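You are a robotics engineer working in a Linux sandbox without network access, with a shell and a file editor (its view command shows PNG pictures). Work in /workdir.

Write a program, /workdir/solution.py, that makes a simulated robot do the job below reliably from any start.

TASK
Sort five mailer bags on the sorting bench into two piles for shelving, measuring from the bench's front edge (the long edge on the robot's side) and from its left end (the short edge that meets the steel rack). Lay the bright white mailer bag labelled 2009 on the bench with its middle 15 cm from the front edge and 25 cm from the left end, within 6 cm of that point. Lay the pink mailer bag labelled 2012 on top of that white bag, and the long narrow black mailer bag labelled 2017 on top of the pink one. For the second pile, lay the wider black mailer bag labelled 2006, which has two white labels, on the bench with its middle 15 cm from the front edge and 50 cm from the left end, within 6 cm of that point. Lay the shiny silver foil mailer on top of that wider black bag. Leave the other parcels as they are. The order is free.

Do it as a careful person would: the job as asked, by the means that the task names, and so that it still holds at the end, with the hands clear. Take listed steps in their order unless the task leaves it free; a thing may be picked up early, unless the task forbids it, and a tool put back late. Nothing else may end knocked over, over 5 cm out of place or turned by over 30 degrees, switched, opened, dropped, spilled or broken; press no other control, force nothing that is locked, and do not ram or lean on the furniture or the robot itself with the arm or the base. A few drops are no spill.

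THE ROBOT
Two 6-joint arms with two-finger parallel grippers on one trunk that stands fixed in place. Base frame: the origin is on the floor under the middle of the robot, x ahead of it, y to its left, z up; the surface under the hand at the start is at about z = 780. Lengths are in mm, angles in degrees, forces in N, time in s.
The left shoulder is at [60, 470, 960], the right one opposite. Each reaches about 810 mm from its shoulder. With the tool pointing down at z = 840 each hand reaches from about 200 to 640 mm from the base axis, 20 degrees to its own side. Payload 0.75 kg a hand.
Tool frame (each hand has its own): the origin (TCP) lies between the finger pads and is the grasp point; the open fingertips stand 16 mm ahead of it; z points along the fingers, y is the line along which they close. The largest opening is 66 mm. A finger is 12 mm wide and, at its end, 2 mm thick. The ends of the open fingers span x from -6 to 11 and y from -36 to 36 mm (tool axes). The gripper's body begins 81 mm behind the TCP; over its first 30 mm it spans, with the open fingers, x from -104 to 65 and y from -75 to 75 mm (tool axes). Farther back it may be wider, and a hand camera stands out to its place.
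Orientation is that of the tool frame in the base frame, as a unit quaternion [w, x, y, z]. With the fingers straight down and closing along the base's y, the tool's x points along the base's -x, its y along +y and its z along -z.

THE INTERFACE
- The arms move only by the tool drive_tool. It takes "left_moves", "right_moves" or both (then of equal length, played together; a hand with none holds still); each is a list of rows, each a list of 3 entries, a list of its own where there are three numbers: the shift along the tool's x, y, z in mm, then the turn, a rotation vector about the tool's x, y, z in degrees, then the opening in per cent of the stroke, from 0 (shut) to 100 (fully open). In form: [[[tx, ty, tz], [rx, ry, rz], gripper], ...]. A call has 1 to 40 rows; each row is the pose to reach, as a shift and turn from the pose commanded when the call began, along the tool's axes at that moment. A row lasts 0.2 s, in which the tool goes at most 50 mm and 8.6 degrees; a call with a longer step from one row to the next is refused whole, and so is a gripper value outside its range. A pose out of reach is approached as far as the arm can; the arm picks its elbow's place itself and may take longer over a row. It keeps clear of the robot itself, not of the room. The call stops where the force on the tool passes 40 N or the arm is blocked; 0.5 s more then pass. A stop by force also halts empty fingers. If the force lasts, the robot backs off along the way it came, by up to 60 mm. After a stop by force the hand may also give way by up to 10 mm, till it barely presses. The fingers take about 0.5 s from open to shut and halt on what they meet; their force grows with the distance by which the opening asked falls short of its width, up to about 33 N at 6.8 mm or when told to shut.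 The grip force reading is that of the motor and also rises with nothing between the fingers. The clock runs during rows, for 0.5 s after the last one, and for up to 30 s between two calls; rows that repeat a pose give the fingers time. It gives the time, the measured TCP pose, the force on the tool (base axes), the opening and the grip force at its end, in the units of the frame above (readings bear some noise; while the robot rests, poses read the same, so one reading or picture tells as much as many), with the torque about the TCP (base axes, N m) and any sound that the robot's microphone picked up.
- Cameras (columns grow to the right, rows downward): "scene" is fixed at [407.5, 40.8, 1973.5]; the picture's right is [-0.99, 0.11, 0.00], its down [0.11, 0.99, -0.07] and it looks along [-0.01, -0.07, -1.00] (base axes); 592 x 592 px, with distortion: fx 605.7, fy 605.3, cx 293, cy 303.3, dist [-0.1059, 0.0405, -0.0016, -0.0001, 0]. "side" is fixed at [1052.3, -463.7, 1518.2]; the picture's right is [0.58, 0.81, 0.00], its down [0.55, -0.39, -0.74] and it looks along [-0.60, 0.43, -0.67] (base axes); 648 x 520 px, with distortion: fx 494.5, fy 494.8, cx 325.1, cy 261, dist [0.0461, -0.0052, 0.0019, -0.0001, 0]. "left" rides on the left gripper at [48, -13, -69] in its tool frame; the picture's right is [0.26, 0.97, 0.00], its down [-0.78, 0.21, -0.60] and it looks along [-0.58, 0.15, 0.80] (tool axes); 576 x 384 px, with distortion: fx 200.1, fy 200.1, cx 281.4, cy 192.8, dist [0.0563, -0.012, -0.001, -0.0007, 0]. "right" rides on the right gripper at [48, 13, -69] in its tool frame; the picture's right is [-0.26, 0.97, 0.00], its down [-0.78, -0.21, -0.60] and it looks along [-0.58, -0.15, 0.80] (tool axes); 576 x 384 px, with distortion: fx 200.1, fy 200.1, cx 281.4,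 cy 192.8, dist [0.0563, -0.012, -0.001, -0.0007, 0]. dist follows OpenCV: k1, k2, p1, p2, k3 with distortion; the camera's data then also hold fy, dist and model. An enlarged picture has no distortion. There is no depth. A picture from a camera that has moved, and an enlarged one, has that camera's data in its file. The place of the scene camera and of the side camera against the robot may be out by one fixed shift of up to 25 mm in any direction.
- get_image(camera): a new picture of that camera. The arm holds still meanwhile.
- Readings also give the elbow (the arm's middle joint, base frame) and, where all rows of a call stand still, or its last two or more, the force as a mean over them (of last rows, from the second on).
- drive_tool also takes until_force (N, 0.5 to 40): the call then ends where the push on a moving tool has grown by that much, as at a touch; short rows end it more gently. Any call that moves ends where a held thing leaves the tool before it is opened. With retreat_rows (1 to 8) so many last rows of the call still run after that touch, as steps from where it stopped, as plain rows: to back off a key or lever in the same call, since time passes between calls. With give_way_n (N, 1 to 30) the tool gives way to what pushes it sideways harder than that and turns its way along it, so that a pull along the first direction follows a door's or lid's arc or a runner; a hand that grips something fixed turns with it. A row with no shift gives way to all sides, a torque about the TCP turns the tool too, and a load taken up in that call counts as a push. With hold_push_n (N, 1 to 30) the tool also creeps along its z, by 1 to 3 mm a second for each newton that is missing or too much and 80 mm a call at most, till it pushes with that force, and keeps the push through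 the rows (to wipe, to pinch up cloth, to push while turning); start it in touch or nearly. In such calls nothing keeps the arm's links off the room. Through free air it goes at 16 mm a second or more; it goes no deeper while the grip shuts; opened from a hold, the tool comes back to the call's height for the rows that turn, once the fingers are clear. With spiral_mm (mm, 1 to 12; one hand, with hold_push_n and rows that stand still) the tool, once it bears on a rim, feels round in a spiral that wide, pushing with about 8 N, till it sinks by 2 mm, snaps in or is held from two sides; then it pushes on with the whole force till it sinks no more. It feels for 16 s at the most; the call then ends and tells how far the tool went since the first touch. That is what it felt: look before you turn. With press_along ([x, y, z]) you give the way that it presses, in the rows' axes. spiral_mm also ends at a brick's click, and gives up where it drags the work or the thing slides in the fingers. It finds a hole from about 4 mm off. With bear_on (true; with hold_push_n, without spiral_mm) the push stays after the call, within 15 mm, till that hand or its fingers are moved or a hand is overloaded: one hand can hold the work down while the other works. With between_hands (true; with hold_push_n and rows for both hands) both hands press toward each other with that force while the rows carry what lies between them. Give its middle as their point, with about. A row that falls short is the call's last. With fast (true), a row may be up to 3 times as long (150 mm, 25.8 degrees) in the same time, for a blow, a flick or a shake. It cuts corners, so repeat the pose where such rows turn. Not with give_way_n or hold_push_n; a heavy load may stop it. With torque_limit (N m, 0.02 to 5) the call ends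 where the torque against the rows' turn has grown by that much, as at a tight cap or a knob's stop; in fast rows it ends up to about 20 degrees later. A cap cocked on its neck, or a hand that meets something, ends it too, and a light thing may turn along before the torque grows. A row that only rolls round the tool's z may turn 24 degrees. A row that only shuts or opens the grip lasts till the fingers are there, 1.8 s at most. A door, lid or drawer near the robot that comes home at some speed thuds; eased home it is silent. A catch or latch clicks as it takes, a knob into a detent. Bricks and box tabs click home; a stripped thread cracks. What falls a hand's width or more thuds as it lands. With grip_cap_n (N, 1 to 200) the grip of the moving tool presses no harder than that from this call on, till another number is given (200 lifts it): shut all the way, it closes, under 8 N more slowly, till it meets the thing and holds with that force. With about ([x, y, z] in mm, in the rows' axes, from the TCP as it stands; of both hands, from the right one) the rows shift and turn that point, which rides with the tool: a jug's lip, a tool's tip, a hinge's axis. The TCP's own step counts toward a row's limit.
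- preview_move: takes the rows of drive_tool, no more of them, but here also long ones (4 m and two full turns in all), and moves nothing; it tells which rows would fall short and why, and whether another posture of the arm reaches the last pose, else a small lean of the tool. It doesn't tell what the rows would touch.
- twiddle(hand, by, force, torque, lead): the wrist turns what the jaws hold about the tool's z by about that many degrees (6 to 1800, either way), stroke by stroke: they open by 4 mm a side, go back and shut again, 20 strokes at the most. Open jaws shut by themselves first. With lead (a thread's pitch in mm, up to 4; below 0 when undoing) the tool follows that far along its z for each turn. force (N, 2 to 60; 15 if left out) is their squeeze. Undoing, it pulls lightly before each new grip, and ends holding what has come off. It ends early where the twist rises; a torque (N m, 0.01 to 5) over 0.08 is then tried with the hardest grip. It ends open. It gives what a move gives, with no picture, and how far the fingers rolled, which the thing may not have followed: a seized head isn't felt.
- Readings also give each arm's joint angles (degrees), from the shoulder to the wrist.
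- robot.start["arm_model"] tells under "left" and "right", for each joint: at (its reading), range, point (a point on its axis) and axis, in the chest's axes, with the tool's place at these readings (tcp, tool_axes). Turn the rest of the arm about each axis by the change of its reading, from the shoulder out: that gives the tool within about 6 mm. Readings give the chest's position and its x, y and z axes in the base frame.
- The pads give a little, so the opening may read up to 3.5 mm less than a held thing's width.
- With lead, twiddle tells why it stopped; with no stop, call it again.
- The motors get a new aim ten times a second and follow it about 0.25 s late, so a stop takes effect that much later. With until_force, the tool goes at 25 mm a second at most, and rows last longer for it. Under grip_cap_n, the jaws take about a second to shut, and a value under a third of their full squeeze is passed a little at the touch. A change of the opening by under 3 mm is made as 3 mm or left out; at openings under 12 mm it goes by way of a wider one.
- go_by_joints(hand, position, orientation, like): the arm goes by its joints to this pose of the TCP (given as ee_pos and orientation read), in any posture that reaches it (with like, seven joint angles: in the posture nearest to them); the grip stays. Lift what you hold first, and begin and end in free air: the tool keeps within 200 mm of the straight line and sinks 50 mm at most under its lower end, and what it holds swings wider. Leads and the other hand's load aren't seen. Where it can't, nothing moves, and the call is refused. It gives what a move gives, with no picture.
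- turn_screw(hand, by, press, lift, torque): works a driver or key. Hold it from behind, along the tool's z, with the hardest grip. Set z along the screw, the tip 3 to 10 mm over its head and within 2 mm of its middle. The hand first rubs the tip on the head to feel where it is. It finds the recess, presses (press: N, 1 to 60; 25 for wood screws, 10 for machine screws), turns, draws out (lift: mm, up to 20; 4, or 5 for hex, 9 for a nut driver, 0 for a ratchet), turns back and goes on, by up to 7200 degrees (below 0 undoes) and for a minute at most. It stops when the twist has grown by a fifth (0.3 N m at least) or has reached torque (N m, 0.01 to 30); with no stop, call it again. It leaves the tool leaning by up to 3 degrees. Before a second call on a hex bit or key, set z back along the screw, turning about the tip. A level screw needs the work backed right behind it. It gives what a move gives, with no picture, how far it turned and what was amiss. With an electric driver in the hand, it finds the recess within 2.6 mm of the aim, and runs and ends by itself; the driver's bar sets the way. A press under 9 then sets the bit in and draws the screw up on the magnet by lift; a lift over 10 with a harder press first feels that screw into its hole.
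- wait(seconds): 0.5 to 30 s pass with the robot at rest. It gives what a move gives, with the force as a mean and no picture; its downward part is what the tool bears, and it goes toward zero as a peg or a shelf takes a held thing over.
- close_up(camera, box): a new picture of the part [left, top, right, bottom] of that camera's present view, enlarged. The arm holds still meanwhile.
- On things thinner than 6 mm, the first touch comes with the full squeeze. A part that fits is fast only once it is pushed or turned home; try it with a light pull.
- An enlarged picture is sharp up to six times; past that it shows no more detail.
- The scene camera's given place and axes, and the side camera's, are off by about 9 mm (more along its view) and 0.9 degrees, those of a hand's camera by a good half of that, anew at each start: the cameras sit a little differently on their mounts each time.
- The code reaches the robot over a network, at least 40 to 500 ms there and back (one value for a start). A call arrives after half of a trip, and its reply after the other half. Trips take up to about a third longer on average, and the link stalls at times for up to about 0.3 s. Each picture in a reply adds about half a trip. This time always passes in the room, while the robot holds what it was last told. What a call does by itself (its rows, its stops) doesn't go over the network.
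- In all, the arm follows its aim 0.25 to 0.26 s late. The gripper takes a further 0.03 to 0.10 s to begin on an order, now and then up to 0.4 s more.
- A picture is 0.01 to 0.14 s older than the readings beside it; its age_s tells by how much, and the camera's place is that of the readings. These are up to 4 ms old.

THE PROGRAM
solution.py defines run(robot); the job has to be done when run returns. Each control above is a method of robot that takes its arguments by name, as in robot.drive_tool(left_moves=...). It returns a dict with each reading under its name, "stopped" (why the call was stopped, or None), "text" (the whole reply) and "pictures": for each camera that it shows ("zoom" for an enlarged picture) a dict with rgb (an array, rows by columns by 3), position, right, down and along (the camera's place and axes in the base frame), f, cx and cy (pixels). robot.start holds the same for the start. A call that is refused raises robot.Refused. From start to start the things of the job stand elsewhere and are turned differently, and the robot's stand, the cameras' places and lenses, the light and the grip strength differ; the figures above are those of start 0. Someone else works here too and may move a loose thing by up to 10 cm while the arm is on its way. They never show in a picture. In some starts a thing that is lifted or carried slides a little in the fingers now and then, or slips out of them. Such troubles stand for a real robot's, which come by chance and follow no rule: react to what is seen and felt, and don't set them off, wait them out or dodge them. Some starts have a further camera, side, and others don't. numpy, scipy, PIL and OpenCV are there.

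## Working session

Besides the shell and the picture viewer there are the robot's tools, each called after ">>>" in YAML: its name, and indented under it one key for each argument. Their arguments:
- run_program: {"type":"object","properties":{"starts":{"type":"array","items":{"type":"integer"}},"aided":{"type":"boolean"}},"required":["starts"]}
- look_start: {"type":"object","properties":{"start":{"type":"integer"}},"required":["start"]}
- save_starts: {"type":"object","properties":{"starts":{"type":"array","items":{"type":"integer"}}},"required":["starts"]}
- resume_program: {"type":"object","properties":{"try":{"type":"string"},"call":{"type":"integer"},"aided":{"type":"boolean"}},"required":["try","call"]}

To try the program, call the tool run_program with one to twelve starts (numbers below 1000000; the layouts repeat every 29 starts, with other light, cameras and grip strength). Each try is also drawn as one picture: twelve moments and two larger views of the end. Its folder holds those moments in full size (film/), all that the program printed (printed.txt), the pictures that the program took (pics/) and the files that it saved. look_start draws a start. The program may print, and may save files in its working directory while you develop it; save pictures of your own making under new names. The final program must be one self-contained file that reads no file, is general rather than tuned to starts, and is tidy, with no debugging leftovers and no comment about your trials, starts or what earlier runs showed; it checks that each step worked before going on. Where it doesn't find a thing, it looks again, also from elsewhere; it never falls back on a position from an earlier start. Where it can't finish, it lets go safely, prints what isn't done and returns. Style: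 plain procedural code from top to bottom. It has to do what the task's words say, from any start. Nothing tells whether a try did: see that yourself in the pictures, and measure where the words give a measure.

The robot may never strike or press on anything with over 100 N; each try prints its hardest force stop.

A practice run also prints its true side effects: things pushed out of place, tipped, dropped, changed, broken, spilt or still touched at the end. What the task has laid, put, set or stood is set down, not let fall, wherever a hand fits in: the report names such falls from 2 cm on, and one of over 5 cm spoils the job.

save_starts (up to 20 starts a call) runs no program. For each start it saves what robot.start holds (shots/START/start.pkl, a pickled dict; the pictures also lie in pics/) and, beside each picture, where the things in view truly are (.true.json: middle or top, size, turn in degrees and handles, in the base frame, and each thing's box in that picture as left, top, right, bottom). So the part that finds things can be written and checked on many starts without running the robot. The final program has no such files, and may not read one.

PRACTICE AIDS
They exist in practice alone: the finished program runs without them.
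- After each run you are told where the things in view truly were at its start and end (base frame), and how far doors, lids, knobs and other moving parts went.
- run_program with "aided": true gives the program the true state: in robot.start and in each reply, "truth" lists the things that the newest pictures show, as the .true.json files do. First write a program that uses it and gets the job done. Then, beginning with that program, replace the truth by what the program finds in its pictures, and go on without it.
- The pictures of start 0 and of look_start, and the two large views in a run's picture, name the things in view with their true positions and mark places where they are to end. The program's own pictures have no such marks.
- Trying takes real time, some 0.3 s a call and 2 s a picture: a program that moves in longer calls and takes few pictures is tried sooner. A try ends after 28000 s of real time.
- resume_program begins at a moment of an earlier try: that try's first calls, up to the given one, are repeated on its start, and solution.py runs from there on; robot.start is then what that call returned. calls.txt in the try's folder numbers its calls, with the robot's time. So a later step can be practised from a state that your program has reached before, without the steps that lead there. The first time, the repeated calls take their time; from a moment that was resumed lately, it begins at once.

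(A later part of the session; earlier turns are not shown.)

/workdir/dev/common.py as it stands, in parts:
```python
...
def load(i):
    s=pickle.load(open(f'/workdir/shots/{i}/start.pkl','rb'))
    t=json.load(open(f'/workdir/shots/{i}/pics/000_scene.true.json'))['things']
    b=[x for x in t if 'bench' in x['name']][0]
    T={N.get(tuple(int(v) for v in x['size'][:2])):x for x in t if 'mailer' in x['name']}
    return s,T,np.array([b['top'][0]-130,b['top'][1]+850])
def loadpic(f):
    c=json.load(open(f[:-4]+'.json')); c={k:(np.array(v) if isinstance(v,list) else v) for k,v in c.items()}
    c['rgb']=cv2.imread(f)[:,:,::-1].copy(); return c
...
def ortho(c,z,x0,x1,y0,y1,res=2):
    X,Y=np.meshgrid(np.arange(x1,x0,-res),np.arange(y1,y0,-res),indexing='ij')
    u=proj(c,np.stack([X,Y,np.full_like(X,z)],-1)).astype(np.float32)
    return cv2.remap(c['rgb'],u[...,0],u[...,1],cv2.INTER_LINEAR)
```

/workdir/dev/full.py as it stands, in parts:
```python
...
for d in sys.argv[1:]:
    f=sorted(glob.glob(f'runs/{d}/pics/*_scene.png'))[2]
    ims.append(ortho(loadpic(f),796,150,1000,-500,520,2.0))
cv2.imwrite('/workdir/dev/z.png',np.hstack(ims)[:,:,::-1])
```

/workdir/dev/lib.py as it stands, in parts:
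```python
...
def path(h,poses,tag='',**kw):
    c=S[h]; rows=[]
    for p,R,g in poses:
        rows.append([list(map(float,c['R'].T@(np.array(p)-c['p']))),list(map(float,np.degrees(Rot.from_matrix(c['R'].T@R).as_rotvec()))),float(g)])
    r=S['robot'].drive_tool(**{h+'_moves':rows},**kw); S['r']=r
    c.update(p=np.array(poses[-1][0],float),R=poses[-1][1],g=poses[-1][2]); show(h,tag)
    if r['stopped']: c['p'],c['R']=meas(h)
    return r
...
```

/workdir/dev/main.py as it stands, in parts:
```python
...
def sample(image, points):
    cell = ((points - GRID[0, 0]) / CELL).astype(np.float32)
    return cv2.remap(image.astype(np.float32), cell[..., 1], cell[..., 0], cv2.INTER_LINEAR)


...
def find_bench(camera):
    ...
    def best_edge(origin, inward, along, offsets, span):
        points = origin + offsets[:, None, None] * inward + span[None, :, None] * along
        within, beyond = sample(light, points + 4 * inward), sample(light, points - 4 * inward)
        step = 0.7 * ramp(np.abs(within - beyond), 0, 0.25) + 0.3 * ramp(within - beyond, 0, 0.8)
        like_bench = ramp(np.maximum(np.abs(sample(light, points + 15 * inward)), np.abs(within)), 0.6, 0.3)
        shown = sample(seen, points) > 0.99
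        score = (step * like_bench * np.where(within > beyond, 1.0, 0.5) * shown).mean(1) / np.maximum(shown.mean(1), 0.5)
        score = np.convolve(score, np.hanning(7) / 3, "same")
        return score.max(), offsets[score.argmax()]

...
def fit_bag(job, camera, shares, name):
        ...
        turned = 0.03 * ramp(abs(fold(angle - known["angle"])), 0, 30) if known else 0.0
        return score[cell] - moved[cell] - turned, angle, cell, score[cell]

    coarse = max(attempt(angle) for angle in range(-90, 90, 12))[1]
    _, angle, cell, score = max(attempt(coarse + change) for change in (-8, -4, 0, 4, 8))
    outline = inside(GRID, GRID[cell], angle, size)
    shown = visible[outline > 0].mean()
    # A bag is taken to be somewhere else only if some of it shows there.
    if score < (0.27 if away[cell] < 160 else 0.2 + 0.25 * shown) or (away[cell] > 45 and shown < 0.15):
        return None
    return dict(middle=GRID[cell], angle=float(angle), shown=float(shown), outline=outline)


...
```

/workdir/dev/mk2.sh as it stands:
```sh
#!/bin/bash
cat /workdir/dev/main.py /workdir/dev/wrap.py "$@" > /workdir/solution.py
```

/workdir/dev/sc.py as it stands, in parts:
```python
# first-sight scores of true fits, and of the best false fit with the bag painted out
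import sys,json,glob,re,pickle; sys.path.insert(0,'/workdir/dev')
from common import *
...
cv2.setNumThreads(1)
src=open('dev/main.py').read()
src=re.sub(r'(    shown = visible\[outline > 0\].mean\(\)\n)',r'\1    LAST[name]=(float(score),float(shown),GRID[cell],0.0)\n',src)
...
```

```bash
cd /workdir && python3 - <<'E'
s=open('dev/main.py').read()
a='else 0.2 + 0.25 * shown)'; assert s.count(a)==1
s=s.replace(a,'else 0.42)')
open('dev/main.py','w').write(s)
import sys; sys.path.insert(0,'dev')
from common import *
Z=set()
for i in list(range(40))+list(range(100,160)):
    s,T,c=load(i); t=json.load(open(f'/workdir/shots/{i}/pics/000_scene.true.json'))['things']; b=[x for x in t if 'bench' in x['name']][0]
    Z.add((b['top'][2],round(s['chest position'][2]),tuple(np.round(s['arm_model']['left'][ 'point'][1])) if 'point' in s['arm_model']['left'] else 0))
print(Z)
E
awk 'length>120{print FILENAME": "FNR": "length}' dev/main.py; python3 -m pyflakes dev/main.py 2>&1 | head; sed -n '405,530p' dev/main.py
```

```text
{(780.0, 960, (np.float64(60.0), np.float64(470.0), np.float64(0.0)))}
dev/main.py: 339: 122
python3.13: No module named pyflakes


def fit_bag(job, camera, shares, name):
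    """The outline that fits a bag best in the top view, or None if the picture does not bear it out."""
    known = job["bags"].get(name)
    level = known["level"] if known else 0.0
    eye = camera["position"][2] - BENCH_Z - SEAM
    size = np.array(BAGS[name]["size"]) * eye / (eye - level)
    depth, across = on_bench(job, GRID)
    beside = (depth < -5) | (across < -5)
    visible = sum(shares.values())

    # What other things account for says little about this bag.
    explained = job["clutter"] * (1.0 if known else 0.0)
    for other in laid_before(job, name):
        explained = np.maximum(explained, likeness(other, shares) * (outline_in_view(job, camera, other) > -5))
    support = likeness(name, shares)
    support = np.where(beside, np.minimum(support, 0.0) - 0.2, np.minimum(support, support * (1.0 - 0.75 * explained)))
    # Its own colour just outside the outline speaks against it, above all where nothing else has that colour.
    spill = shares[BAGS[name]["colour"]] * ~beside * (5.0 if name == "pink" else 1.2)

    nearest = np.minimum(*[reach(hand, GRID) for hand in SHOULDER])
    unlikely = ramp(nearest, 780, 880) + ramp(np.minimum(depth, across), 20, 0)
    if known:
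        expected = along_sight(camera, at_height(known["at"], BENCH_Z + SEAM + level), BENCH_Z + SEAM)
        away = np.linalg.norm(GRID - expected, axis=-1)
        # Near where it was last seen, it may well lie under an arm or another bag.
        support += 0.45 * (1.0 - visible) * ramp(outline_in_view(job, camera, name), -130, -90)
    else:
        away = np.full(GRID.shape[:2], np.inf)
        # Of two like things, the one within easy reach is the one to be sorted.
        unlikely += 0.3 * ramp(nearest, 680, 780)
    if name == "wide":
        # Its two labels tell it from other dark things.
        labels = match(shares["white"] + shares["label"], 0, (130, 130))
        unlikely += 0.6 * ramp(labels, 0.2, 0.05) * ramp(away, 60, 150)
    moved = 0.06 * ramp(away, 0, 60) + 0.15 * ramp(away, 60, 400)

    def attempt(angle):
        score = blur(match(support, angle, size) - match(spill, angle, size, 22.0), 4) - unlikely
        cell = np.unravel_index((score - moved).argmax(), score.shape)
        turned = 0.03 * ramp(abs(fold(angle - known["angle"])), 0, 30) if known else 0.0
        return score[cell] - moved[cell] - turned, angle, cell, score[cell]

    coarse = max(attempt(angle) for angle in range(-90, 90, 12))[1]
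    _, angle, cell, score = max(attempt(coarse + change) for change in (-8, -4, 0, 4, 8))
    outline = inside(GRID, GRID[cell], angle, size)
    shown = visible[outline > 0].mean()
    # A bag is taken to be somewhere else only if some of it shows there.
    if score < (0.27 if away[cell] < 160 else 0.42) or (away[cell] > 45 and shown < 0.15):
        return None
    return dict(middle=GRID[cell], angle=float(angle), shown=float(shown), outline=outline)


def survey(job, camera, names):
    """The bags' places, with those of the named ones as this picture shows them, and the named ones it lacks."""
    shares, fits = colours(job, camera), {}
    for name in reversed(job["order"]):
        if name in names:
            fits[name] = fit_bag(job, camera, shares, name)
            outline = fits[name] and fits[name]["outline"]
        else:
            outline = outline_in_view(job, camera, name) if name in job["bags"] else None
        if outline is not None:
            shares = {colour: share * ramp(outline, -2, -6) for colour, share in shares.items()}

    # From the bottom up: the higher a bag lies, the nearer it is to the camera than the top view has it.
    new = dict(job, bags=dict(job["bags"]))
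    for name in filter(fits.get, job["order"]):
        seen_at = at_height(fits[name]["middle"], BENCH_Z + SEAM)
        level = job["bags"][name]["level"] if name in job["bags"] else 0.0
        for _ in range(4):
            level = bearing_height(new, name, along_sight(camera, seen_at, BENCH_Z + SEAM + level))
        new["bags"][name] = dict(at=along_sight(camera, seen_at, BENCH_Z + SEAM + level), level=level,
                                 angle=fits[name]["angle"], shown=fits[name]["shown"])
    return new["bags"], [name for name in names if not fits[name]]


def spare_picture(job, name, trusted):
    """A picture from another camera, shifted so that it agrees with the scene camera about the trusted bags."""
    camera = take_picture(job, name)
    if trusted:
        bags, lacking = survey(job, camera, trusted)
        errors = [job["bags"][bag]["at"] - bags[bag]["at"] for bag in trusted
                  if bag not in lacking and bags[bag]["shown"] > 0.6]
        if errors:
            camera["position"] += np.append(np.median(errors, 0), 0.0)
    return camera


def locate_bench(job):
    """Find the bench's edges, also from elsewhere if the scene camera shows them poorly. True if found."""
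    clearest = 0.2
    for name in ["scene"] + spare_cameras(job):
        corner, angle, clearness = find_bench(spare_picture(job, name, [] if name == "scene" else list(job["bags"])))
        if clearness > clearest:
            job["corner"], job["angle"], clearest = corner, angle, clearness
        if clearest > 0.3:
            break
    return "corner" in job


def locate_bags(job):
    """Bring the bags' places up to date, from elsewhere for those that the scene camera does not show."""
    scene = take_picture(job, "scene")
    job["bags"], lacking = survey(job, scene, list(BAGS))
    # A bag under another one stays where it was last seen.
    lacking = [name for name in lacking if name not in job["bags"] or not lying_on(job, name)]
    for name in spare_cameras(job):
        if lacking:
            camera = spare_picture(job, name, [bag for bag in job["bags"] if bag not in lacking])
            job["bags"], lacking = survey(job, camera, lacking)
    for name in lacking:
        job["bags"].pop(name, None)

    job["clutter"] = blur(1.0 - colours(job, scene)["bench"], 6) > 0.6
    for name in job["bags"]:
        job["clutter"] &= outline_in_view(job, scene, name) < -12


# ---------------------------------------------------------------- camera to hand

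def fingertip_offset(job, hand, spot):
    """Show the fingers to the scene camera, open and shut. Gives their place as read less their place as seen."""
    axes = tool_axes(job["angle"], 58.0)
    position = at_height(spot, BENCH_Z + 110.0)
```

```bash
cd /workdir && python3 - <<'E'
s=open('dev/main.py').read()
a='''        shown = sample(seen, points) > 0.99
        score = (step * like_bench * np.where(within > beyond, 1.0, 0.5) * shown).mean(1) / np.maximum(shown.mean(1), 0.5)
        score = np.convolve(score, np.hanning(7) / 3, "same")
'''
b='''        shown = sample(seen, points) > 0.99
        score = (step * like_bench * np.where(within > beyond, 1.0, 0.5) * shown).mean(1)
        score = np.convolve(score / np.maximum(shown.mean(1), 0.5), np.hanning(7) / 3, "same")
'''
assert s.count(a)==1; open('dev/main.py','w').write(s.replace(a,b))
E
cp dev/main.py dev/main_025.py; cp dev/main.py solution.py; python3 -c "import solution"; grep -n -i 'truth\|open(\|debug\|start [0-9]' solution.py
```

```text
(no output)
```

>>> run_program:
  starts: [1000,1001,1002,1003,1004,1005,1006,1007,1008,1009,1010,1011]

```text
start 1000: the program ran to its end; ended at 301 s after 116 calls; force stops 0; side effects: none; picture: runs/025_start1000/film.png
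truly, at the start (base frame, mm): mailer bag middle [553.0, 329.0, 807.0], turned -81.0 degrees; sorting bench front top [315.0, -400.0, 780.0], turned -90.0 degrees; mailer bag middle [577.0, 117.0, 800.0], turned 83.0 degrees; mailer bag middle [552.0, -59.0, 805.0], turned 6.0 degrees; mailer bag middle [329.0, -251.0, 803.0], turned 0.0 degrees; foil mailer middle [551.0, -240.0, 799.0], turned 0.0 degrees
truly, at the end (base frame, mm): mailer bag middle [342.0, 189.0, 795.0]; sorting bench front top [315.0, -400.0, 780.0], turned -90.0 degrees; mailer bag middle [350.0, 185.0, 830.0]; mailer bag middle [337.0, 184.0, 862.0]; mailer bag middle [345.0, -64.0, 795.0]; foil mailer middle [329.0, -74.0, 829.0]; parcel box middle [560.0, -565.0, 810.0], turned -94.0 degrees; parcel box middle [550.0, -425.0, 815.0], turned -84.0 degrees
Both piles are laid.

start 1001: the program ran to its end; ended at 381 s after 170 calls; force stops 0; side effects: none; picture: runs/025_start1001/film.png
truly, at the start (base frame, mm): mailer bag middle [622.0, 278.0, 807.0], turned -90.0 degrees; sorting bench front top [365.0, -450.0, 780.0], turned -90.0 degrees; mailer bag middle [618.0, 68.0, 800.0], turned -90.0 degrees; mailer bag middle [651.0, -137.0, 805.0], turned -174.0 degrees; mailer bag middle [379.0, -301.0, 803.0], turned 0.0 degrees; foil mailer middle [601.0, -290.0, 799.0], turned 0.0 degrees; parcel box middle [740.0, 680.0, 1179.0], turned -92.0 degrees
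truly, at the end (base frame, mm): mailer bag middle [385.0, 139.0, 795.0]; sorting bench front top [365.0, -450.0, 780.0], turned -90.0 degrees; mailer bag middle [382.0, 143.0, 835.0]; mailer bag middle [384.0, 122.0, 862.0]; mailer bag middle [389.0, -101.0, 796.0]; foil mailer middle [387.0, -95.0, 831.0]; parcel box middle [610.0, -615.0, 810.0], turned -94.0 degrees; parcel box middle [600.0, -475.0, 815.0], turned -84.0 degrees
Both piles are laid.

start 1002: the program ran to its end; ended at 243 s after 110 calls; force stops 0; side effects: mailer bag was let fall 3 cm into its place; picture: runs/025_start1002/film.png
truly, at the start (base frame, mm): mailer bag middle [572.0, 278.0, 807.0], turned -90.0 degrees; sorting bench front top [315.0, -450.0, 780.0], turned -90.0 degrees; mailer bag middle [568.0, 68.0, 800.0], turned -90.0 degrees; mailer bag middle [583.0, -126.0, 805.0], turned -172.0 degrees; mailer bag middle [329.0, -301.0, 803.0], turned 0.0 degrees; foil mailer middle [562.0, -282.0, 799.0], turned 1.0 degrees; parcel box middle [690.0, 680.0, 1179.0], turned -92.0 degrees
truly, at the end (base frame, mm): mailer bag middle [341.0, 136.0, 796.0]; sorting bench front top [315.0, -450.0, 780.0], turned -90.0 degrees; mailer bag middle [350.0, 139.0, 833.0]; mailer bag middle [343.0, 131.0, 868.0]; mailer bag middle [342.0, -105.0, 795.0]; foil mailer middle [336.0, -102.0, 830.0]; parcel box middle [560.0, -615.0, 810.0], turned -94.0 degrees; parcel box middle [550.0, -475.0, 815.0], turned -84.0 degrees
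truly, parts that move: flat kitchen scale tare button slides from 0 (shut) to 2 (open) mm: -0 at the start, -0 to -0 on the way, -0 at the end
Both piles are laid.

start 1003: the program ran to its end; ended at 246 s after 109 calls; force stops 0; side effects: none; picture: runs/025_start1003/film.png
truly, at the start (base frame, mm): mailer bag middle [622.0, 301.0, 807.0], turned -91.0 degrees; sorting bench front top [365.0, -450.0, 780.0], turned -90.0 degrees; mailer bag middle [618.0, 68.0, 800.0], turned -90.0 degrees; mailer bag middle [640.0, -113.0, 805.0], turned -177.0 degrees; mailer bag middle [379.0, -301.0, 803.0], turned 0.0 degrees; foil mailer middle [601.0, -290.0, 799.0], turned 0.0 degrees; parcel box middle [740.0, 680.0, 1179.0], turned -92.0 degrees; parcel box middle [600.0, -475.0, 815.0], turned -84.0 degrees
truly, at the end (base frame, mm): mailer bag middle [390.0, 141.0, 796.0]; sorting bench front top [365.0, -450.0, 780.0], turned -90.0 degrees; mailer bag middle [388.0, 142.0, 835.0]; mailer bag middle [407.0, 144.0, 866.0]; mailer bag middle [395.0, -107.0, 796.0]; foil mailer middle [395.0, -103.0, 831.0]; parcel box middle [610.0, -615.0, 810.0], turned -94.0 degrees; parcel box middle [600.0, -475.0, 815.0], turned -84.0 degrees
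Both piles are laid.

start 1004: the program ran to its end; ended at 243 s after 109 calls; force stops 0; side effects: none; picture: runs/025_start1004/film.png
truly, at the start (base frame, mm): mailer bag middle [563.0, 319.0, 807.0], turned -94.0 degrees; sorting bench front top [315.0, -400.0, 780.0], turned -90.0 degrees; mailer bag middle [568.0, 118.0, 800.0], turned -90.0 degrees; mailer bag middle [566.0, -74.0, 805.0], turned 0.0 degrees; mailer bag middle [329.0, -251.0, 803.0], turned 0.0 degrees; foil mailer middle [588.0, -208.0, 799.0], turned -2.0 degrees; parcel box middle [550.0, -425.0, 815.0], turned -84.0 degrees
truly, at the end (base frame, mm): mailer bag middle [344.0, 194.0, 796.0]; sorting bench front top [315.0, -400.0, 780.0], turned -90.0 degrees; mailer bag middle [335.0, 170.0, 827.0]; mailer bag middle [322.0, 185.0, 865.0]; mailer bag middle [339.0, -50.0, 795.0]; foil mailer middle [317.0, -52.0, 830.0]; parcel box middle [560.0, -565.0, 810.0], turned -94.0 degrees; parcel box middle [550.0, -425.0, 815.0], turned -84.0 degrees
truly, parts that move: flat kitchen scale tare button slides from 0 (shut) to 2 (open) mm: -0 at the start, -0 to -0 on the way, -0 at the end
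Both piles are laid.

start 1005: the program ran to its end; ended at 336 s after 146 calls; force stops 0; side effects: none; picture: runs/025_start1005/film.png
truly, at the start (base frame, mm): mailer bag middle [618.0, 323.0, 807.0], turned -87.0 degrees; sorting bench front top [365.0, -450.0, 780.0], turned -90.0 degrees; mailer bag middle [630.0, 105.0, 800.0], turned -13.0 degrees; mailer bag middle [650.0, -108.0, 805.0], turned 176.0 degrees; mailer bag middle [379.0, -301.0, 803.0], turned 0.0 degrees; foil mailer middle [601.0, -290.0, 799.0], turned 0.0 degrees; parcel box middle [740.0, 680.0, 1179.0], turned -92.0 degrees
truly, at the end (base frame, mm): mailer bag middle [384.0, 156.0, 795.0]; sorting bench front top [365.0, -450.0, 780.0], turned -90.0 degrees; mailer bag middle [381.0, 147.0, 831.0]; mailer bag middle [389.0, 155.0, 861.0]; mailer bag middle [389.0, -86.0, 795.0]; foil mailer middle [386.0, -105.0, 829.0]; parcel box middle [610.0, -615.0, 810.0], turned -94.0 degrees; parcel box middle [600.0, -475.0, 815.0], turned -84.0 degrees
truly, parts that move: flat kitchen scale tare button slides from 0 (shut) to 2 (open) mm: -0 at the start, -0 to -0 on the way, -0 at the end
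Both piles are laid.

start 1006: the program ran to its end; ended at 222 s after 111 calls; force stops 0; side effects: none; picture: runs/025_start1006/film.png
truly, at the start (base frame, mm): mailer bag middle [641.0, 321.0, 807.0], turned -88.0 degrees; sorting bench front top [365.0, -450.0, 780.0], turned -90.0 degrees; mailer bag middle [603.0, 110.0, 800.0], turned -2.0 degrees; mailer bag middle [631.0, -98.0, 805.0], turned -179.0 degrees; mailer bag middle [363.0, -274.0, 803.0], turned 178.0 degrees; foil mailer middle [630.0, -274.0, 799.0], turned 1.0 degrees; parcel box middle [740.0, 680.0, 1179.0], turned -92.0 degrees
truly, at the end (base frame, mm): mailer bag middle [400.0, 146.0, 795.0]; sorting bench front top [365.0, -450.0, 780.0], turned -90.0 degrees; mailer bag middle [396.0, 157.0, 831.0]; mailer bag middle [399.0, 160.0, 862.0]; mailer bag middle [398.0, -110.0, 795.0]; foil mailer middle [378.0, -102.0, 830.0]; parcel box middle [610.0, -615.0, 810.0], turned -94.0 degrees; parcel box middle [600.0, -475.0, 815.0], turned -84.0 degrees
truly, parts that move: flat kitchen scale tare button slides from 0 (shut) to 2 (open) mm: -0 at the start, -0 to -0 on the way, -0 at the end
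Both piles are laid.

start 1007: the program ran to its end; ended at 235 s after 117 calls; force stops 0; side effects: none; picture: runs/025_start1007/film.png
truly, at the start (base frame, mm): mailer bag middle [617.0, 304.0, 807.0], turned -84.0 degrees; sorting bench front top [365.0, -450.0, 780.0], turned -90.0 degrees; mailer bag middle [618.0, 68.0, 800.0], turned -90.0 degrees; mailer bag middle [615.0, -139.0, 805.0], turned -177.0 degrees; mailer bag middle [363.0, -258.0, 803.0], turned -95.0 degrees; foil mailer middle [628.0, -294.0, 799.0], turned -170.0 degrees; parcel box middle [740.0, 680.0, 1179.0], turned -92.0 degrees
truly, at the end (base frame, mm): mailer bag middle [385.0, 127.0, 796.0]; sorting bench front top [365.0, -450.0, 780.0], turned -90.0 degrees; mailer bag middle [391.0, 135.0, 837.0]; mailer bag middle [397.0, 140.0, 868.0]; mailer bag middle [391.0, -115.0, 795.0]; foil mailer middle [404.0, -114.0, 833.0]; parcel box middle [610.0, -615.0, 810.0], turned -94.0 degrees; parcel box middle [600.0, -475.0, 815.0], turned -84.0 degrees
truly, parts that move: flat kitchen scale tare button slides from 0 (shut) to 2 (open) mm: -0 at the start, -0 to -0 on the way, -0 at the end
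Both piles are laid.

start 1008: the program ran to its end; ended at 263 s after 127 calls; force stops 0; side effects: foil mailer was let fall 2 cm into its place; picture: runs/025_start1008/film.png
truly, at the start (base frame, mm): mailer bag middle [616.0, 248.0, 807.0], turned -90.0 degrees; sorting bench front top [365.0, -450.0, 780.0], turned -90.0 degrees; mailer bag middle [618.0, 68.0, 800.0], turned -90.0 degrees; mailer bag middle [647.0, -128.0, 805.0], turned -14.0 degrees; mailer bag middle [379.0, -301.0, 803.0], turned 0.0 degrees; foil mailer middle [590.0, -296.0, 799.0], turned -173.0 degrees; parcel box middle [740.0, 680.0, 1179.0], turned -92.0 degrees
truly, at the end (base frame, mm): mailer bag middle [391.0, 143.0, 796.0]; sorting bench front top [365.0, -450.0, 780.0], turned -90.0 degrees; mailer bag middle [385.0, 149.0, 838.0]; mailer bag middle [383.0, 137.0, 870.0]; mailer bag middle [411.0, -95.0, 796.0]; foil mailer middle [410.0, -97.0, 833.0]; parcel box middle [610.0, -615.0, 810.0], turned -94.0 degrees; parcel box middle [600.0, -475.0, 815.0], turned -84.0 degrees
truly, parts that move: flat kitchen scale tare button slides from 0 (shut) to 2 (open) mm: -0 at the start, -0 to -0 on the way, -0 at the end
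Both piles are laid.

start 1009: the program ran to its end; ended at 295 s after 125 calls; force stops 0; side effects: none; picture: runs/025_start1009/film.png
truly, at the start (base frame, mm): mailer bag middle [622.0, 278.0, 807.0], turned -90.0 degrees; sorting bench front top [365.0, -450.0, 780.0], turned -90.0 degrees; mailer bag middle [628.0, 60.0, 800.0], turned 101.0 degrees; mailer bag middle [616.0, -124.0, 805.0], turned 0.0 degrees; mailer bag middle [379.0, -301.0, 803.0], turned 0.0 degrees; foil mailer middle [601.0, -290.0, 799.0], turned 0.0 degrees; parcel box middle [600.0, -475.0, 815.0], turned -84.0 degrees; parcel box middle [740.0, 680.0, 1179.0], turned -92.0 degrees
truly, at the end (base frame, mm): mailer bag middle [378.0, 152.0, 795.0]; sorting bench front top [365.0, -450.0, 780.0], turned -90.0 degrees; mailer bag middle [379.0, 153.0, 834.0]; mailer bag middle [363.0, 151.0, 867.0]; mailer bag middle [386.0, -80.0, 795.0]; foil mailer middle [387.0, -91.0, 830.0]; parcel box middle [610.0, -615.0, 810.0], turned -94.0 degrees; parcel box middle [600.0, -475.0, 815.0], turned -84.0 degrees
truly, parts that move: flat kitchen scale tare button slides from 0 (shut) to 2 (open) mm: -0 at the start, -0 to -0 on the way, -0 at the end
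Both piles are laid.

start 1010: the program ran to its end; ended at 236 s after 109 calls; force stops 0; side effects: none; picture: runs/025_start1010/film.png
truly, at the start (base frame, mm): mailer bag middle [576.0, 367.0, 807.0], turned 81.0 degrees; sorting bench front top [315.0, -400.0, 780.0], turned -90.0 degrees; mailer bag middle [568.0, 118.0, 800.0], turned -90.0 degrees; mailer bag middle [592.0, -67.0, 805.0], turned 174.0 degrees; mailer bag middle [331.0, -198.0, 803.0], turned -7.0 degrees; foil mailer middle [585.0, -222.0, 799.0], turned -175.0 degrees; parcel box middle [690.0, 730.0, 1179.0], turned -92.0 degrees; parcel box middle [550.0, -425.0, 815.0], turned -84.0 degrees
truly, at the end (base frame, mm): mailer bag middle [338.0, 195.0, 796.0]; sorting bench front top [315.0, -400.0, 780.0], turned -90.0 degrees; mailer bag middle [344.0, 195.0, 834.0]; mailer bag middle [348.0, 188.0, 866.0]; mailer bag middle [341.0, -55.0, 795.0]; foil mailer middle [342.0, -68.0, 831.0]; parcel box middle [560.0, -565.0, 810.0], turned -94.0 degrees; parcel box middle [550.0, -425.0, 815.0], turned -84.0 degrees
truly, parts that move: flat kitchen scale tare button slides from 0 (shut) to 2 (open) mm: -0 at the start, -0 to -0 on the way, -0 at the end
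Both piles are laid.

start 1011: the program ran to its end; ended at 238 s after 110 calls; force stops 0; side effects: none; picture: runs/025_start1011/film.png
truly, at the start (base frame, mm): mailer bag middle [615.0, 262.0, 807.0], turned -87.0 degrees; sorting bench front top [365.0, -450.0, 780.0], turned -90.0 degrees; mailer bag middle [618.0, 68.0, 800.0], turned -90.0 degrees; mailer bag middle [613.0, -142.0, 805.0], turned -6.0 degrees; mailer bag middle [379.0, -301.0, 803.0], turned 0.0 degrees; foil mailer middle [601.0, -290.0, 799.0], turned 0.0 degrees; parcel box middle [740.0, 680.0, 1179.0], turned -92.0 degrees
truly, at the end (base frame, mm): mailer bag middle [386.0, 122.0, 795.0]; sorting bench front top [365.0, -450.0, 780.0], turned -90.0 degrees; mailer bag middle [394.0, 126.0, 828.0]; mailer bag middle [399.0, 114.0, 857.0]; mailer bag middle [390.0, -115.0, 796.0]; foil mailer middle [394.0, -103.0, 832.0]; parcel box middle [610.0, -615.0, 810.0], turned -94.0 degrees; parcel box middle [600.0, -475.0, 815.0], turned -84.0 degrees
truly, parts that move: flat kitchen scale tare button slides from 0 (shut) to 2 (open) mm: -0 at the start, -0 to -0 on the way, -0 at the end
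Both piles are laid.
```

```bash
cd /workdir && cat > dev/ends.py <<'E'
import sys; sys.path.insert(0,'/workdir/dev')
from common import *
import glob
ims=[]
for d in sorted(glob.glob('runs/'+sys.argv[1])):
    f=sorted(glob.glob(f'{d}/pics/*_scene.png'))[-1]
    im=ortho(loadpic(f),810,140,640,-330,480,2.2).copy(); cv2.putText(im,d.split('start')[1],(5,18),0,0.55,(255,255,0),2); ims.append(im)
while len(ims)%4: ims.append(np.zeros_like(ims[0]))
cv2.imwrite('/workdir/dev/z.png',np.vstack([np.hstack(ims[i:i+4]) for i in range(0,len(ims),4)])[:,:,::-1])
E
python3 dev/ends.py '025_*'; cat runs/025_start1002/calls.txt | awk '{printf "%s:%s:%s ",$1,$2,substr($4,1,1)}' | fold -w 200; grep -v 'drive_tool$\|get_image$\|go_by_joints$\|close_up$' runs/025_start100[28]/calls.txt
```

```text
1:2.0:d 2:2.9:g 3:5.9:d 4:6.7:g 5:6.9:g 6:7.4:g 7:14.9:d 8:16.1:d 9:16.2:c 10:17.9:d 11:18.0:c 12:22.1:d 13:22.9:g 14:28.0:d 15:29.2:d 16:29.3:c 17:31.0:d 18:31.1:c 19:35.2:d 20:36.1:g 21:36.2:g 22:36
.7:g 23:44.3:d 24:45.9:d 25:46.0:g 26:54.1:d 27:55.1:d 28:56.4:d 29:62.0:d 30:63.0:d 31:64.2:d 32:65.3:d 33:66.5:d 34:70.1:d 35:70.9:g 36:71.0:g 37:80.4:d 38:82.0:d 39:83.0:d 40:83.1:g 41:90.4:d 42:96
.0:d 43:97.2:d 44:98.2:d 45:99.3:d 46:100.3:d 47:101.3:d 48:102.5:d 49:106.0:d 50:106.8:g 51:106.9:g 52:115.2:d 53:117.3:d 54:118.3:d 55:118.4:g 56:125.8:d 57:127.5:d 58:128.7:d 59:130.2:d 60:131.2:d 
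61:132.2:d 62:134.1:d 63:135.3:d 64:139.4:d 65:140.2:g 66:140.3:g 67:148.7:d 68:150.7:d 69:151.7:d 70:151.8:g 71:159.1:d 72:164.7:d 73:165.9:d 74:166.9:d 75:168.0:d 76:169.0:d 77:170.0:d 78:171.2:d 79
:174.3:d 80:175.1:g 81:175.2:g 82:183.1:d 83:185.3:d 84:185.4:g 85:192.7:d 86:193.7:d 87:194.9:d 88:196.8:d 89:197.8:d 90:198.8:d 91:200.7:d 92:201.9:d 93:207.1:d 94:207.9:g 95:208.1:g 96:214.8:d 97:2
17.2:d 98:218.2:d 99:218.3:g 100:227.2:d 101:228.3:d 102:229.5:d 103:231.4:d 104:232.4:d 105:233.4:d 106:235.2:d 107:236.5:d 108:241.7:d 109:242.5:g 110:242.6:g 
```

View /workdir/dev/z.png

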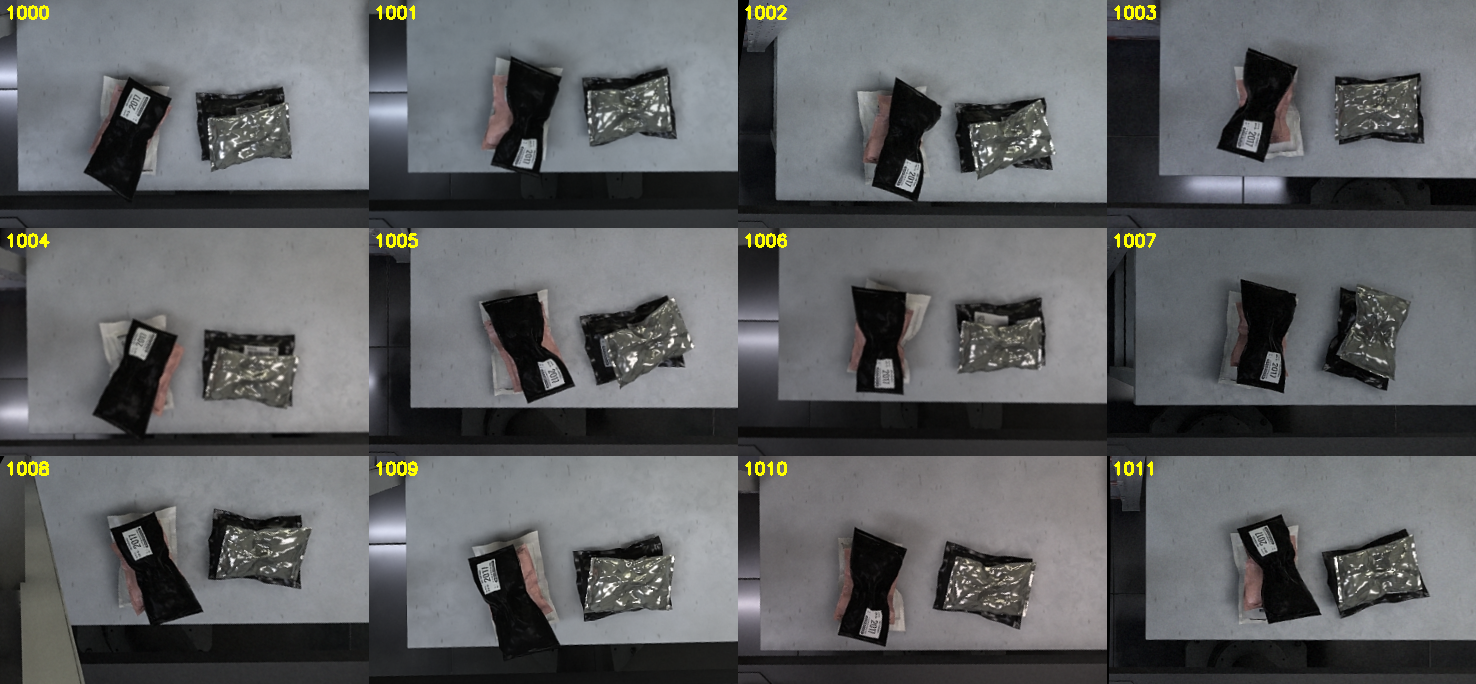

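```bash
cd /workdir && dev/mk2.sh
```

```text
(no output)
```

>>> run_program:
  starts: [1002,1008,1012,1013,1014,1015,1016,1017,1018,1019,1020,1021]
  aided: true

```text
start 1002: the program ran to its end; ended at 233 s after 109 calls; force stops 0; side effects: mailer bag was let fall 2 cm into its place; picture: runs/026_start1002/film.png
truly, at the start (base frame, mm): mailer bag middle [572.0, 278.0, 807.0], turned -90.0 degrees; sorting bench front top [315.0, -450.0, 780.0], turned -90.0 degrees; mailer bag middle [568.0, 68.0, 800.0], turned -90.0 degrees; mailer bag middle [583.0, -126.0, 805.0], turned -172.0 degrees; mailer bag middle [329.0, -301.0, 803.0], turned 0.0 degrees; foil mailer middle [562.0, -282.0, 799.0], turned 1.0 degrees; parcel box middle [690.0, 680.0, 1179.0], turned -92.0 degrees
truly, at the end (base frame, mm): mailer bag middle [343.0, 134.0, 795.0]; sorting bench front top [315.0, -450.0, 780.0], turned -90.0 degrees; mailer bag middle [347.0, 138.0, 833.0]; mailer bag middle [364.0, 143.0, 861.0]; mailer bag middle [340.0, -99.0, 795.0]; foil mailer middle [338.0, -107.0, 830.0]; parcel box middle [560.0, -615.0, 810.0], turned -94.0 degrees; parcel box middle [550.0, -475.0, 815.0], turned -84.0 degrees
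truly, parts that move: flat kitchen scale tare button slides from 0 (shut) to 2 (open) mm: -0 at the start, -0 to -0 on the way, -0 at the end
Both piles are laid.
whL piL loR loL wiR foR | real 586 wh 18/z15 pi 6/z53 lo 18/z81 wi 5/z15 fo 8/z50

start 1008: the program ran to its end; ended at 239 s after 113 calls; force stops 0; side effects: none; picture: runs/026_start1008/film.png
truly, at the start (base frame, mm): mailer bag middle [616.0, 248.0, 807.0], turned -90.0 degrees; sorting bench front top [365.0, -450.0, 780.0], turned -90.0 degrees; mailer bag middle [618.0, 68.0, 800.0], turned -90.0 degrees; mailer bag middle [647.0, -128.0, 805.0], turned -14.0 degrees; mailer bag middle [379.0, -301.0, 803.0], turned 0.0 degrees; foil mailer middle [590.0, -296.0, 799.0], turned -173.0 degrees; parcel box middle [740.0, 680.0, 1179.0], turned -92.0 degrees
truly, at the end (base frame, mm): mailer bag middle [386.0, 141.0, 796.0]; sorting bench front top [365.0, -450.0, 780.0], turned -90.0 degrees; mailer bag middle [380.0, 141.0, 835.0]; mailer bag middle [372.0, 150.0, 870.0]; mailer bag middle [388.0, -99.0, 796.0]; foil mailer middle [402.0, -98.0, 832.0]; parcel box middle [610.0, -615.0, 810.0], turned -94.0 degrees; parcel box middle [600.0, -475.0, 815.0], turned -84.0 degrees
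truly, parts that move: flat kitchen scale tare button slides from 0 (shut) to 2 (open) mm: -0 at the start, -0 to -0 on the way, -0 at the end
Both piles are laid.
whL piL loR loL wiR foR | real 619 wh 9/z16 pi 6/z55 lo 12/z90 wi 3/z16 fo 14/z52

start 1012: the program ran to its end; ended at 399 s after 185 calls; force stops 0; side effects: none; picture: runs/026_start1012/film.png
truly, at the start (base frame, mm): mailer bag middle [603.0, 294.0, 807.0], turned -99.0 degrees; sorting bench front top [365.0, -450.0, 780.0], turned -90.0 degrees; mailer bag middle [618.0, 68.0, 800.0], turned -90.0 degrees; mailer bag middle [616.0, -124.0, 805.0], turned 0.0 degrees; mailer bag middle [368.0, -298.0, 803.0], turned -173.0 degrees; foil mailer middle [634.0, -272.0, 799.0], turned -176.0 degrees; parcel box middle [740.0, 680.0, 1179.0], turned -92.0 degrees
truly, at the end (base frame, mm): mailer bag middle [363.0, 243.0, 796.0]; sorting bench front top [365.0, -450.0, 780.0], turned -90.0 degrees; mailer bag middle [343.0, 324.0, 811.0]; mailer bag middle [576.0, 165.0, 796.0]; mailer bag middle [384.0, -102.0, 795.0]; foil mailer middle [384.0, -110.0, 830.0]; parcel box middle [610.0, -615.0, 810.0], turned -94.0 degrees; parcel box middle [600.0, -475.0, 815.0], turned -84.0 degrees
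truly, parts that move: flat kitchen scale tare button slides from 0 (shut) to 2 (open) mm: -0 at the start, -0 to -0 on the way, -0 at the end
Not done: white bag 2009 is not in place; pink bag 2012 is not in place; long black bag 2017 is not in place.
whL piL piL loR loL loL piL piL wiR? wiR foR | real 1190 wh 96/z16 pi 83/z31 lo 282/z16 wi 2/z15 fo 8/z50

start 1013: the program ran to its end; ended at 299 s after 151 calls; force stops 0; side effects: none; picture: runs/026_start1013/film.png
truly, at the start (base frame, mm): mailer bag middle [622.0, 278.0, 807.0], turned -90.0 degrees; sorting bench front top [365.0, -450.0, 780.0], turned -90.0 degrees; mailer bag middle [618.0, 68.0, 800.0], turned -90.0 degrees; mailer bag middle [616.0, -124.0, 805.0], turned 0.0 degrees; mailer bag middle [379.0, -301.0, 803.0], turned 0.0 degrees; foil mailer middle [622.0, -286.0, 799.0], turned -172.0 degrees; parcel box middle [740.0, 680.0, 1179.0], turned -92.0 degrees
truly, at the end (base frame, mm): mailer bag middle [389.0, 145.0, 795.0]; sorting bench front top [365.0, -450.0, 780.0], turned -90.0 degrees; mailer bag middle [378.0, 160.0, 824.0]; mailer bag middle [376.0, 157.0, 855.0]; mailer bag middle [394.0, -103.0, 796.0]; foil mailer middle [414.0, -98.0, 830.0]; parcel box middle [610.0, -615.0, 810.0], turned -94.0 degrees; parcel box middle [600.0, -475.0, 815.0], turned -84.0 degrees
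truly, parts that move: flat kitchen scale tare button slides from 0 (shut) to 2 (open) mm: -0 at the start, -0 to -0 on the way, -0 at the end
Both piles are laid.
whL piL loR loL ! loL loL wiR ! wiR foR | real 783 wh 6/z15 pi 19/z44 lo 4/z75 wi 9/z16 fo 21/z50

start 1014: the program ran to its end; ended at 280 s after 133 calls; force stops 0; side effects: none; picture: runs/026_start1014/film.png
truly, at the start (base frame, mm): mailer bag middle [622.0, 328.0, 807.0], turned -90.0 degrees; sorting bench front top [365.0, -400.0, 780.0], turned -90.0 degrees; mailer bag middle [604.0, 123.0, 800.0], turned 171.0 degrees; mailer bag middle [616.0, -74.0, 805.0], turned 0.0 degrees; mailer bag middle [376.0, -208.0, 803.0], turned 12.0 degrees; foil mailer middle [633.0, -229.0, 799.0], turned -2.0 degrees
truly, at the end (base frame, mm): mailer bag middle [385.0, 199.0, 796.0]; sorting bench front top [365.0, -400.0, 780.0], turned -90.0 degrees; mailer bag middle [392.0, 190.0, 833.0]; mailer bag middle [389.0, 194.0, 864.0]; mailer bag middle [376.0, -60.0, 794.0]; foil mailer middle [408.0, -43.0, 825.0]; parcel box middle [610.0, -565.0, 810.0], turned -94.0 degrees
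truly, parts that move: flat kitchen scale tare button slides from 0 (shut) to 2 (open) mm: -0 at the start, -0 to -0 on the way, -0 at the end
Both piles are laid.
whL piL loR? loR loL wiR ! wiR foR | real 684 wh 1/z16 pi 11/z53 lo 5/z84 wi 13/z14 fo 36/z45

start 1015: the program ran to its end; ended at 225 s after 111 calls; force stops 0; side effects: none; picture: runs/026_start1015/film.png
truly, at the start (base frame, mm): mailer bag middle [625.0, 263.0, 807.0], turned 90.0 degrees; sorting bench front top [365.0, -450.0, 780.0], turned -90.0 degrees; mailer bag middle [618.0, 68.0, 800.0], turned -90.0 degrees; mailer bag middle [665.0, -131.0, 805.0], turned -179.0 degrees; mailer bag middle [379.0, -301.0, 803.0], turned 0.0 degrees; foil mailer middle [599.0, -306.0, 799.0], turned -10.0 degrees; parcel box middle [740.0, 680.0, 1179.0], turned -92.0 degrees
truly, at the end (base frame, mm): mailer bag middle [390.0, 139.0, 796.0]; sorting bench front top [365.0, -450.0, 780.0], turned -90.0 degrees; mailer bag middle [390.0, 161.0, 828.0]; mailer bag middle [377.0, 156.0, 856.0]; mailer bag middle [389.0, -113.0, 795.0]; foil mailer middle [396.0, -107.0, 831.0]; parcel box middle [610.0, -615.0, 810.0], turned -94.0 degrees; parcel box middle [600.0, -475.0, 815.0], turned -84.0 degrees
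truly, parts that move: flat kitchen scale tare button slides from 0 (shut) to 2 (open) mm: -0 at the start, -0 to -0 on the way, -0 at the end
Both piles are laid.
whL piL loR loL wiR foR | real 564 wh 12/z16 pi 22/z48 lo 14/z76 wi 14/z15 fo 9/z51

start 1016: the program ran to its end; ended at 235 s after 101 calls; force stops 0; side effects: none; picture: runs/026_start1016/film.png
truly, at the start (base frame, mm): mailer bag middle [622.0, 178.0, 807.0], turned -90.0 degrees; sorting bench front top [365.0, -550.0, 780.0], turned -90.0 degrees; mailer bag middle [635.0, -69.0, 800.0], turned -98.0 degrees; mailer bag middle [683.0, -242.0, 805.0], turned 1.0 degrees; mailer bag middle [379.0, -401.0, 803.0], turned 0.0 degrees; foil mailer middle [601.0, -390.0, 799.0], turned 0.0 degrees; parcel box middle [740.0, 580.0, 1179.0], turned -92.0 degrees
truly, at the end (base frame, mm): mailer bag middle [404.0, 57.0, 795.0]; sorting bench front top [365.0, -550.0, 780.0], turned -90.0 degrees; mailer bag middle [410.0, 42.0, 830.0]; mailer bag middle [408.0, 20.0, 857.0]; mailer bag middle [395.0, -215.0, 795.0]; foil mailer middle [396.0, -207.0, 831.0]; parcel box middle [600.0, -575.0, 815.0], turned -84.0 degrees; parcel box middle [610.0, -715.0, 810.0], turned -94.0 degrees
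truly, parts that move: flat kitchen scale tare button slides from 0 (shut) to 2 (open) mm: -0 at the start, -0 to -0 on the way, -0 at the end
Both piles are laid.
whL? whL piR loR wiR foR | real 550 wh 20/z15 pi 16/z50 lo 22/z77 wi 18/z15 fo 8/z51

start 1017: the program ran to its end; ended at 228 s after 103 calls; force stops 0; side effects: none; picture: runs/026_start1017/film.png
truly, at the start (base frame, mm): mailer bag middle [580.0, 355.0, 807.0], turned 93.0 degrees; sorting bench front top [315.0, -400.0, 780.0], turned -90.0 degrees; mailer bag middle [568.0, 118.0, 800.0], turned -90.0 degrees; mailer bag middle [553.0, -57.0, 805.0], turned -175.0 degrees; mailer bag middle [329.0, -251.0, 803.0], turned 0.0 degrees; foil mailer middle [585.0, -238.0, 799.0], turned -175.0 degrees
truly, at the end (base frame, mm): mailer bag middle [342.0, 194.0, 796.0]; sorting bench front top [315.0, -400.0, 780.0], turned -90.0 degrees; mailer bag middle [345.0, 186.0, 834.0]; mailer bag middle [348.0, 182.0, 868.0]; mailer bag middle [343.0, -52.0, 796.0]; foil mailer middle [352.0, -40.0, 831.0]; parcel box middle [560.0, -565.0, 810.0], turned -94.0 degrees; parcel box middle [550.0, -425.0, 815.0], turned -84.0 degrees
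truly, parts that move: flat kitchen scale tare button slides from 0 (shut) to 2 (open) mm: -0 at the start, -0 to -0 on the way, -0 at the end
Both piles are laid.
whL piL loL? loL wiR foR | real 528 wh 9/z16 pi 9/z54 lo 5/z88 wi 8/z16 fo 15/z51

start 1018: the program ran to its end; ended at 285 s after 134 calls; force stops 0; side effects: none; picture: runs/026_start1018/film.png
truly, at the start (base frame, mm): mailer bag middle [622.0, 278.0, 807.0], turned -90.0 degrees; sorting bench front top [365.0, -450.0, 780.0], turned -90.0 degrees; mailer bag middle [633.0, 82.0, 800.0], turned 99.0 degrees; mailer bag middle [616.0, -124.0, 805.0], turned 0.0 degrees; mailer bag middle [379.0, -301.0, 803.0], turned 0.0 degrees; foil mailer middle [602.0, -302.0, 799.0], turned 174.0 degrees; parcel box middle [600.0, -475.0, 815.0], turned -84.0 degrees; parcel box middle [740.0, 680.0, 1179.0], turned -92.0 degrees
truly, at the end (base frame, mm): mailer bag middle [379.0, 150.0, 794.0]; sorting bench front top [365.0, -450.0, 780.0], turned -90.0 degrees; mailer bag middle [405.0, 122.0, 823.0]; mailer bag middle [388.0, 149.0, 864.0]; mailer bag middle [392.0, -109.0, 795.0]; foil mailer middle [393.0, -110.0, 830.0]; parcel box middle [610.0, -615.0, 810.0], turned -94.0 degrees; parcel box middle [600.0, -475.0, 815.0], turned -84.0 degrees
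truly, parts that move: flat kitchen scale tare button slides from 0 (shut) to 2 (open) mm: -0 at the start, -0 to -0 on the way, -0 at the end
Both piles are laid.
whL? whL piL loR loL ! loL wiR foR | real 714 wh 6/z14 pi 38/z43 lo 32/z84 wi 11/z15 fo 1/z50

start 1019: the program ran to its end; ended at 237 s after 110 calls; force stops 0; side effects: none; picture: runs/026_start1019/film.png
truly, at the start (base frame, mm): mailer bag middle [622.0, 278.0, 807.0], turned -90.0 degrees; sorting bench front top [365.0, -450.0, 780.0], turned -90.0 degrees; mailer bag middle [610.0, 75.0, 800.0], turned -90.0 degrees; mailer bag middle [616.0, -124.0, 805.0], turned 0.0 degrees; mailer bag middle [411.0, -315.0, 803.0], turned 180.0 degrees; foil mailer middle [629.0, -270.0, 799.0], turned 177.0 degrees; parcel box middle [740.0, 680.0, 1179.0], turned -92.0 degrees
truly, at the end (base frame, mm): mailer bag middle [386.0, 144.0, 796.0]; sorting bench front top [365.0, -450.0, 780.0], turned -90.0 degrees; mailer bag middle [388.0, 147.0, 832.0]; mailer bag middle [384.0, 144.0, 865.0]; mailer bag middle [402.0, -99.0, 795.0]; foil mailer middle [397.0, -100.0, 833.0]; parcel box middle [610.0, -615.0, 810.0], turned -94.0 degrees; parcel box middle [600.0, -475.0, 815.0], turned -84.0 degrees
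truly, parts that move: flat kitchen scale tare button slides from 0 (shut) to 2 (open) mm: -0 at the start, -0 to -0 on the way, -0 at the end
Both piles are laid.
whL piL loR loL wiR foR | real 568 wh 6/z16 pi 4/z52 lo 5/z85 wi 17/z15 fo 5/z53

start 1020: the program ran to its end; ended at 247 s after 117 calls; force stops 0; side effects: none; picture: runs/026_start1020/film.png
truly, at the start (base frame, mm): mailer bag middle [620.0, 258.0, 807.0], turned -85.0 degrees; sorting bench front top [365.0, -450.0, 780.0], turned -90.0 degrees; mailer bag middle [613.0, 41.0, 800.0], turned 0.0 degrees; mailer bag middle [616.0, -124.0, 805.0], turned 0.0 degrees; mailer bag middle [370.0, -307.0, 803.0], turned 89.0 degrees; foil mailer middle [601.0, -290.0, 799.0], turned 0.0 degrees; parcel box middle [740.0, 680.0, 1179.0], turned -92.0 degrees
truly, at the end (base frame, mm): mailer bag middle [383.0, 152.0, 796.0]; sorting bench front top [365.0, -450.0, 780.0], turned -90.0 degrees; mailer bag middle [400.0, 145.0, 831.0]; mailer bag middle [379.0, 156.0, 861.0]; mailer bag middle [377.0, -88.0, 795.0]; foil mailer middle [377.0, -59.0, 830.0]; parcel box middle [610.0, -615.0, 810.0], turned -94.0 degrees; parcel box middle [600.0, -475.0, 815.0], turned -84.0 degrees
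truly, parts that move: flat kitchen scale tare button slides from 0 (shut) to 2 (open) mm: -0 at the start, -0 to -0 on the way, -0 at the end
Both piles are laid.
whL piL? piL loR loL wiR foR | real 609 wh 3/z16 pi 18/z51 lo 24/z81 wi 14/z15 fo 29/z50

start 1021: the program ran to its end; ended at 378 s after 173 calls; force stops 0; side effects: none; picture: runs/026_start1021/film.png
truly, at the start (base frame, mm): mailer bag middle [598.0, 289.0, 807.0], turned 103.0 degrees; sorting bench front top [365.0, -450.0, 780.0], turned -90.0 degrees; mailer bag middle [631.0, 55.0, 800.0], turned 1.0 degrees; mailer bag middle [677.0, -136.0, 805.0], turned -180.0 degrees; mailer bag middle [379.0, -301.0, 803.0], turned 0.0 degrees; foil mailer middle [623.0, -304.0, 799.0], turned 178.0 degrees; parcel box middle [740.0, 680.0, 1179.0], turned -92.0 degrees
truly, at the end (base frame, mm): mailer bag middle [389.0, 153.0, 795.0]; sorting bench front top [365.0, -450.0, 780.0], turned -90.0 degrees; mailer bag middle [392.0, 185.0, 826.0]; mailer bag middle [410.0, 180.0, 859.0]; mailer bag middle [402.0, -113.0, 795.0]; foil mailer middle [418.0, -98.0, 833.0]; parcel box middle [610.0, -615.0, 810.0], turned -94.0 degrees; parcel box middle [600.0, -475.0, 815.0], turned -84.0 degrees
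Both piles are laid.
whL piL loR loL ! loL loL piL loL wiR foR | real 1088 wh 5/z15 pi 32/z46 lo 19/z79 wi 21/z15 fo 22/z53
```

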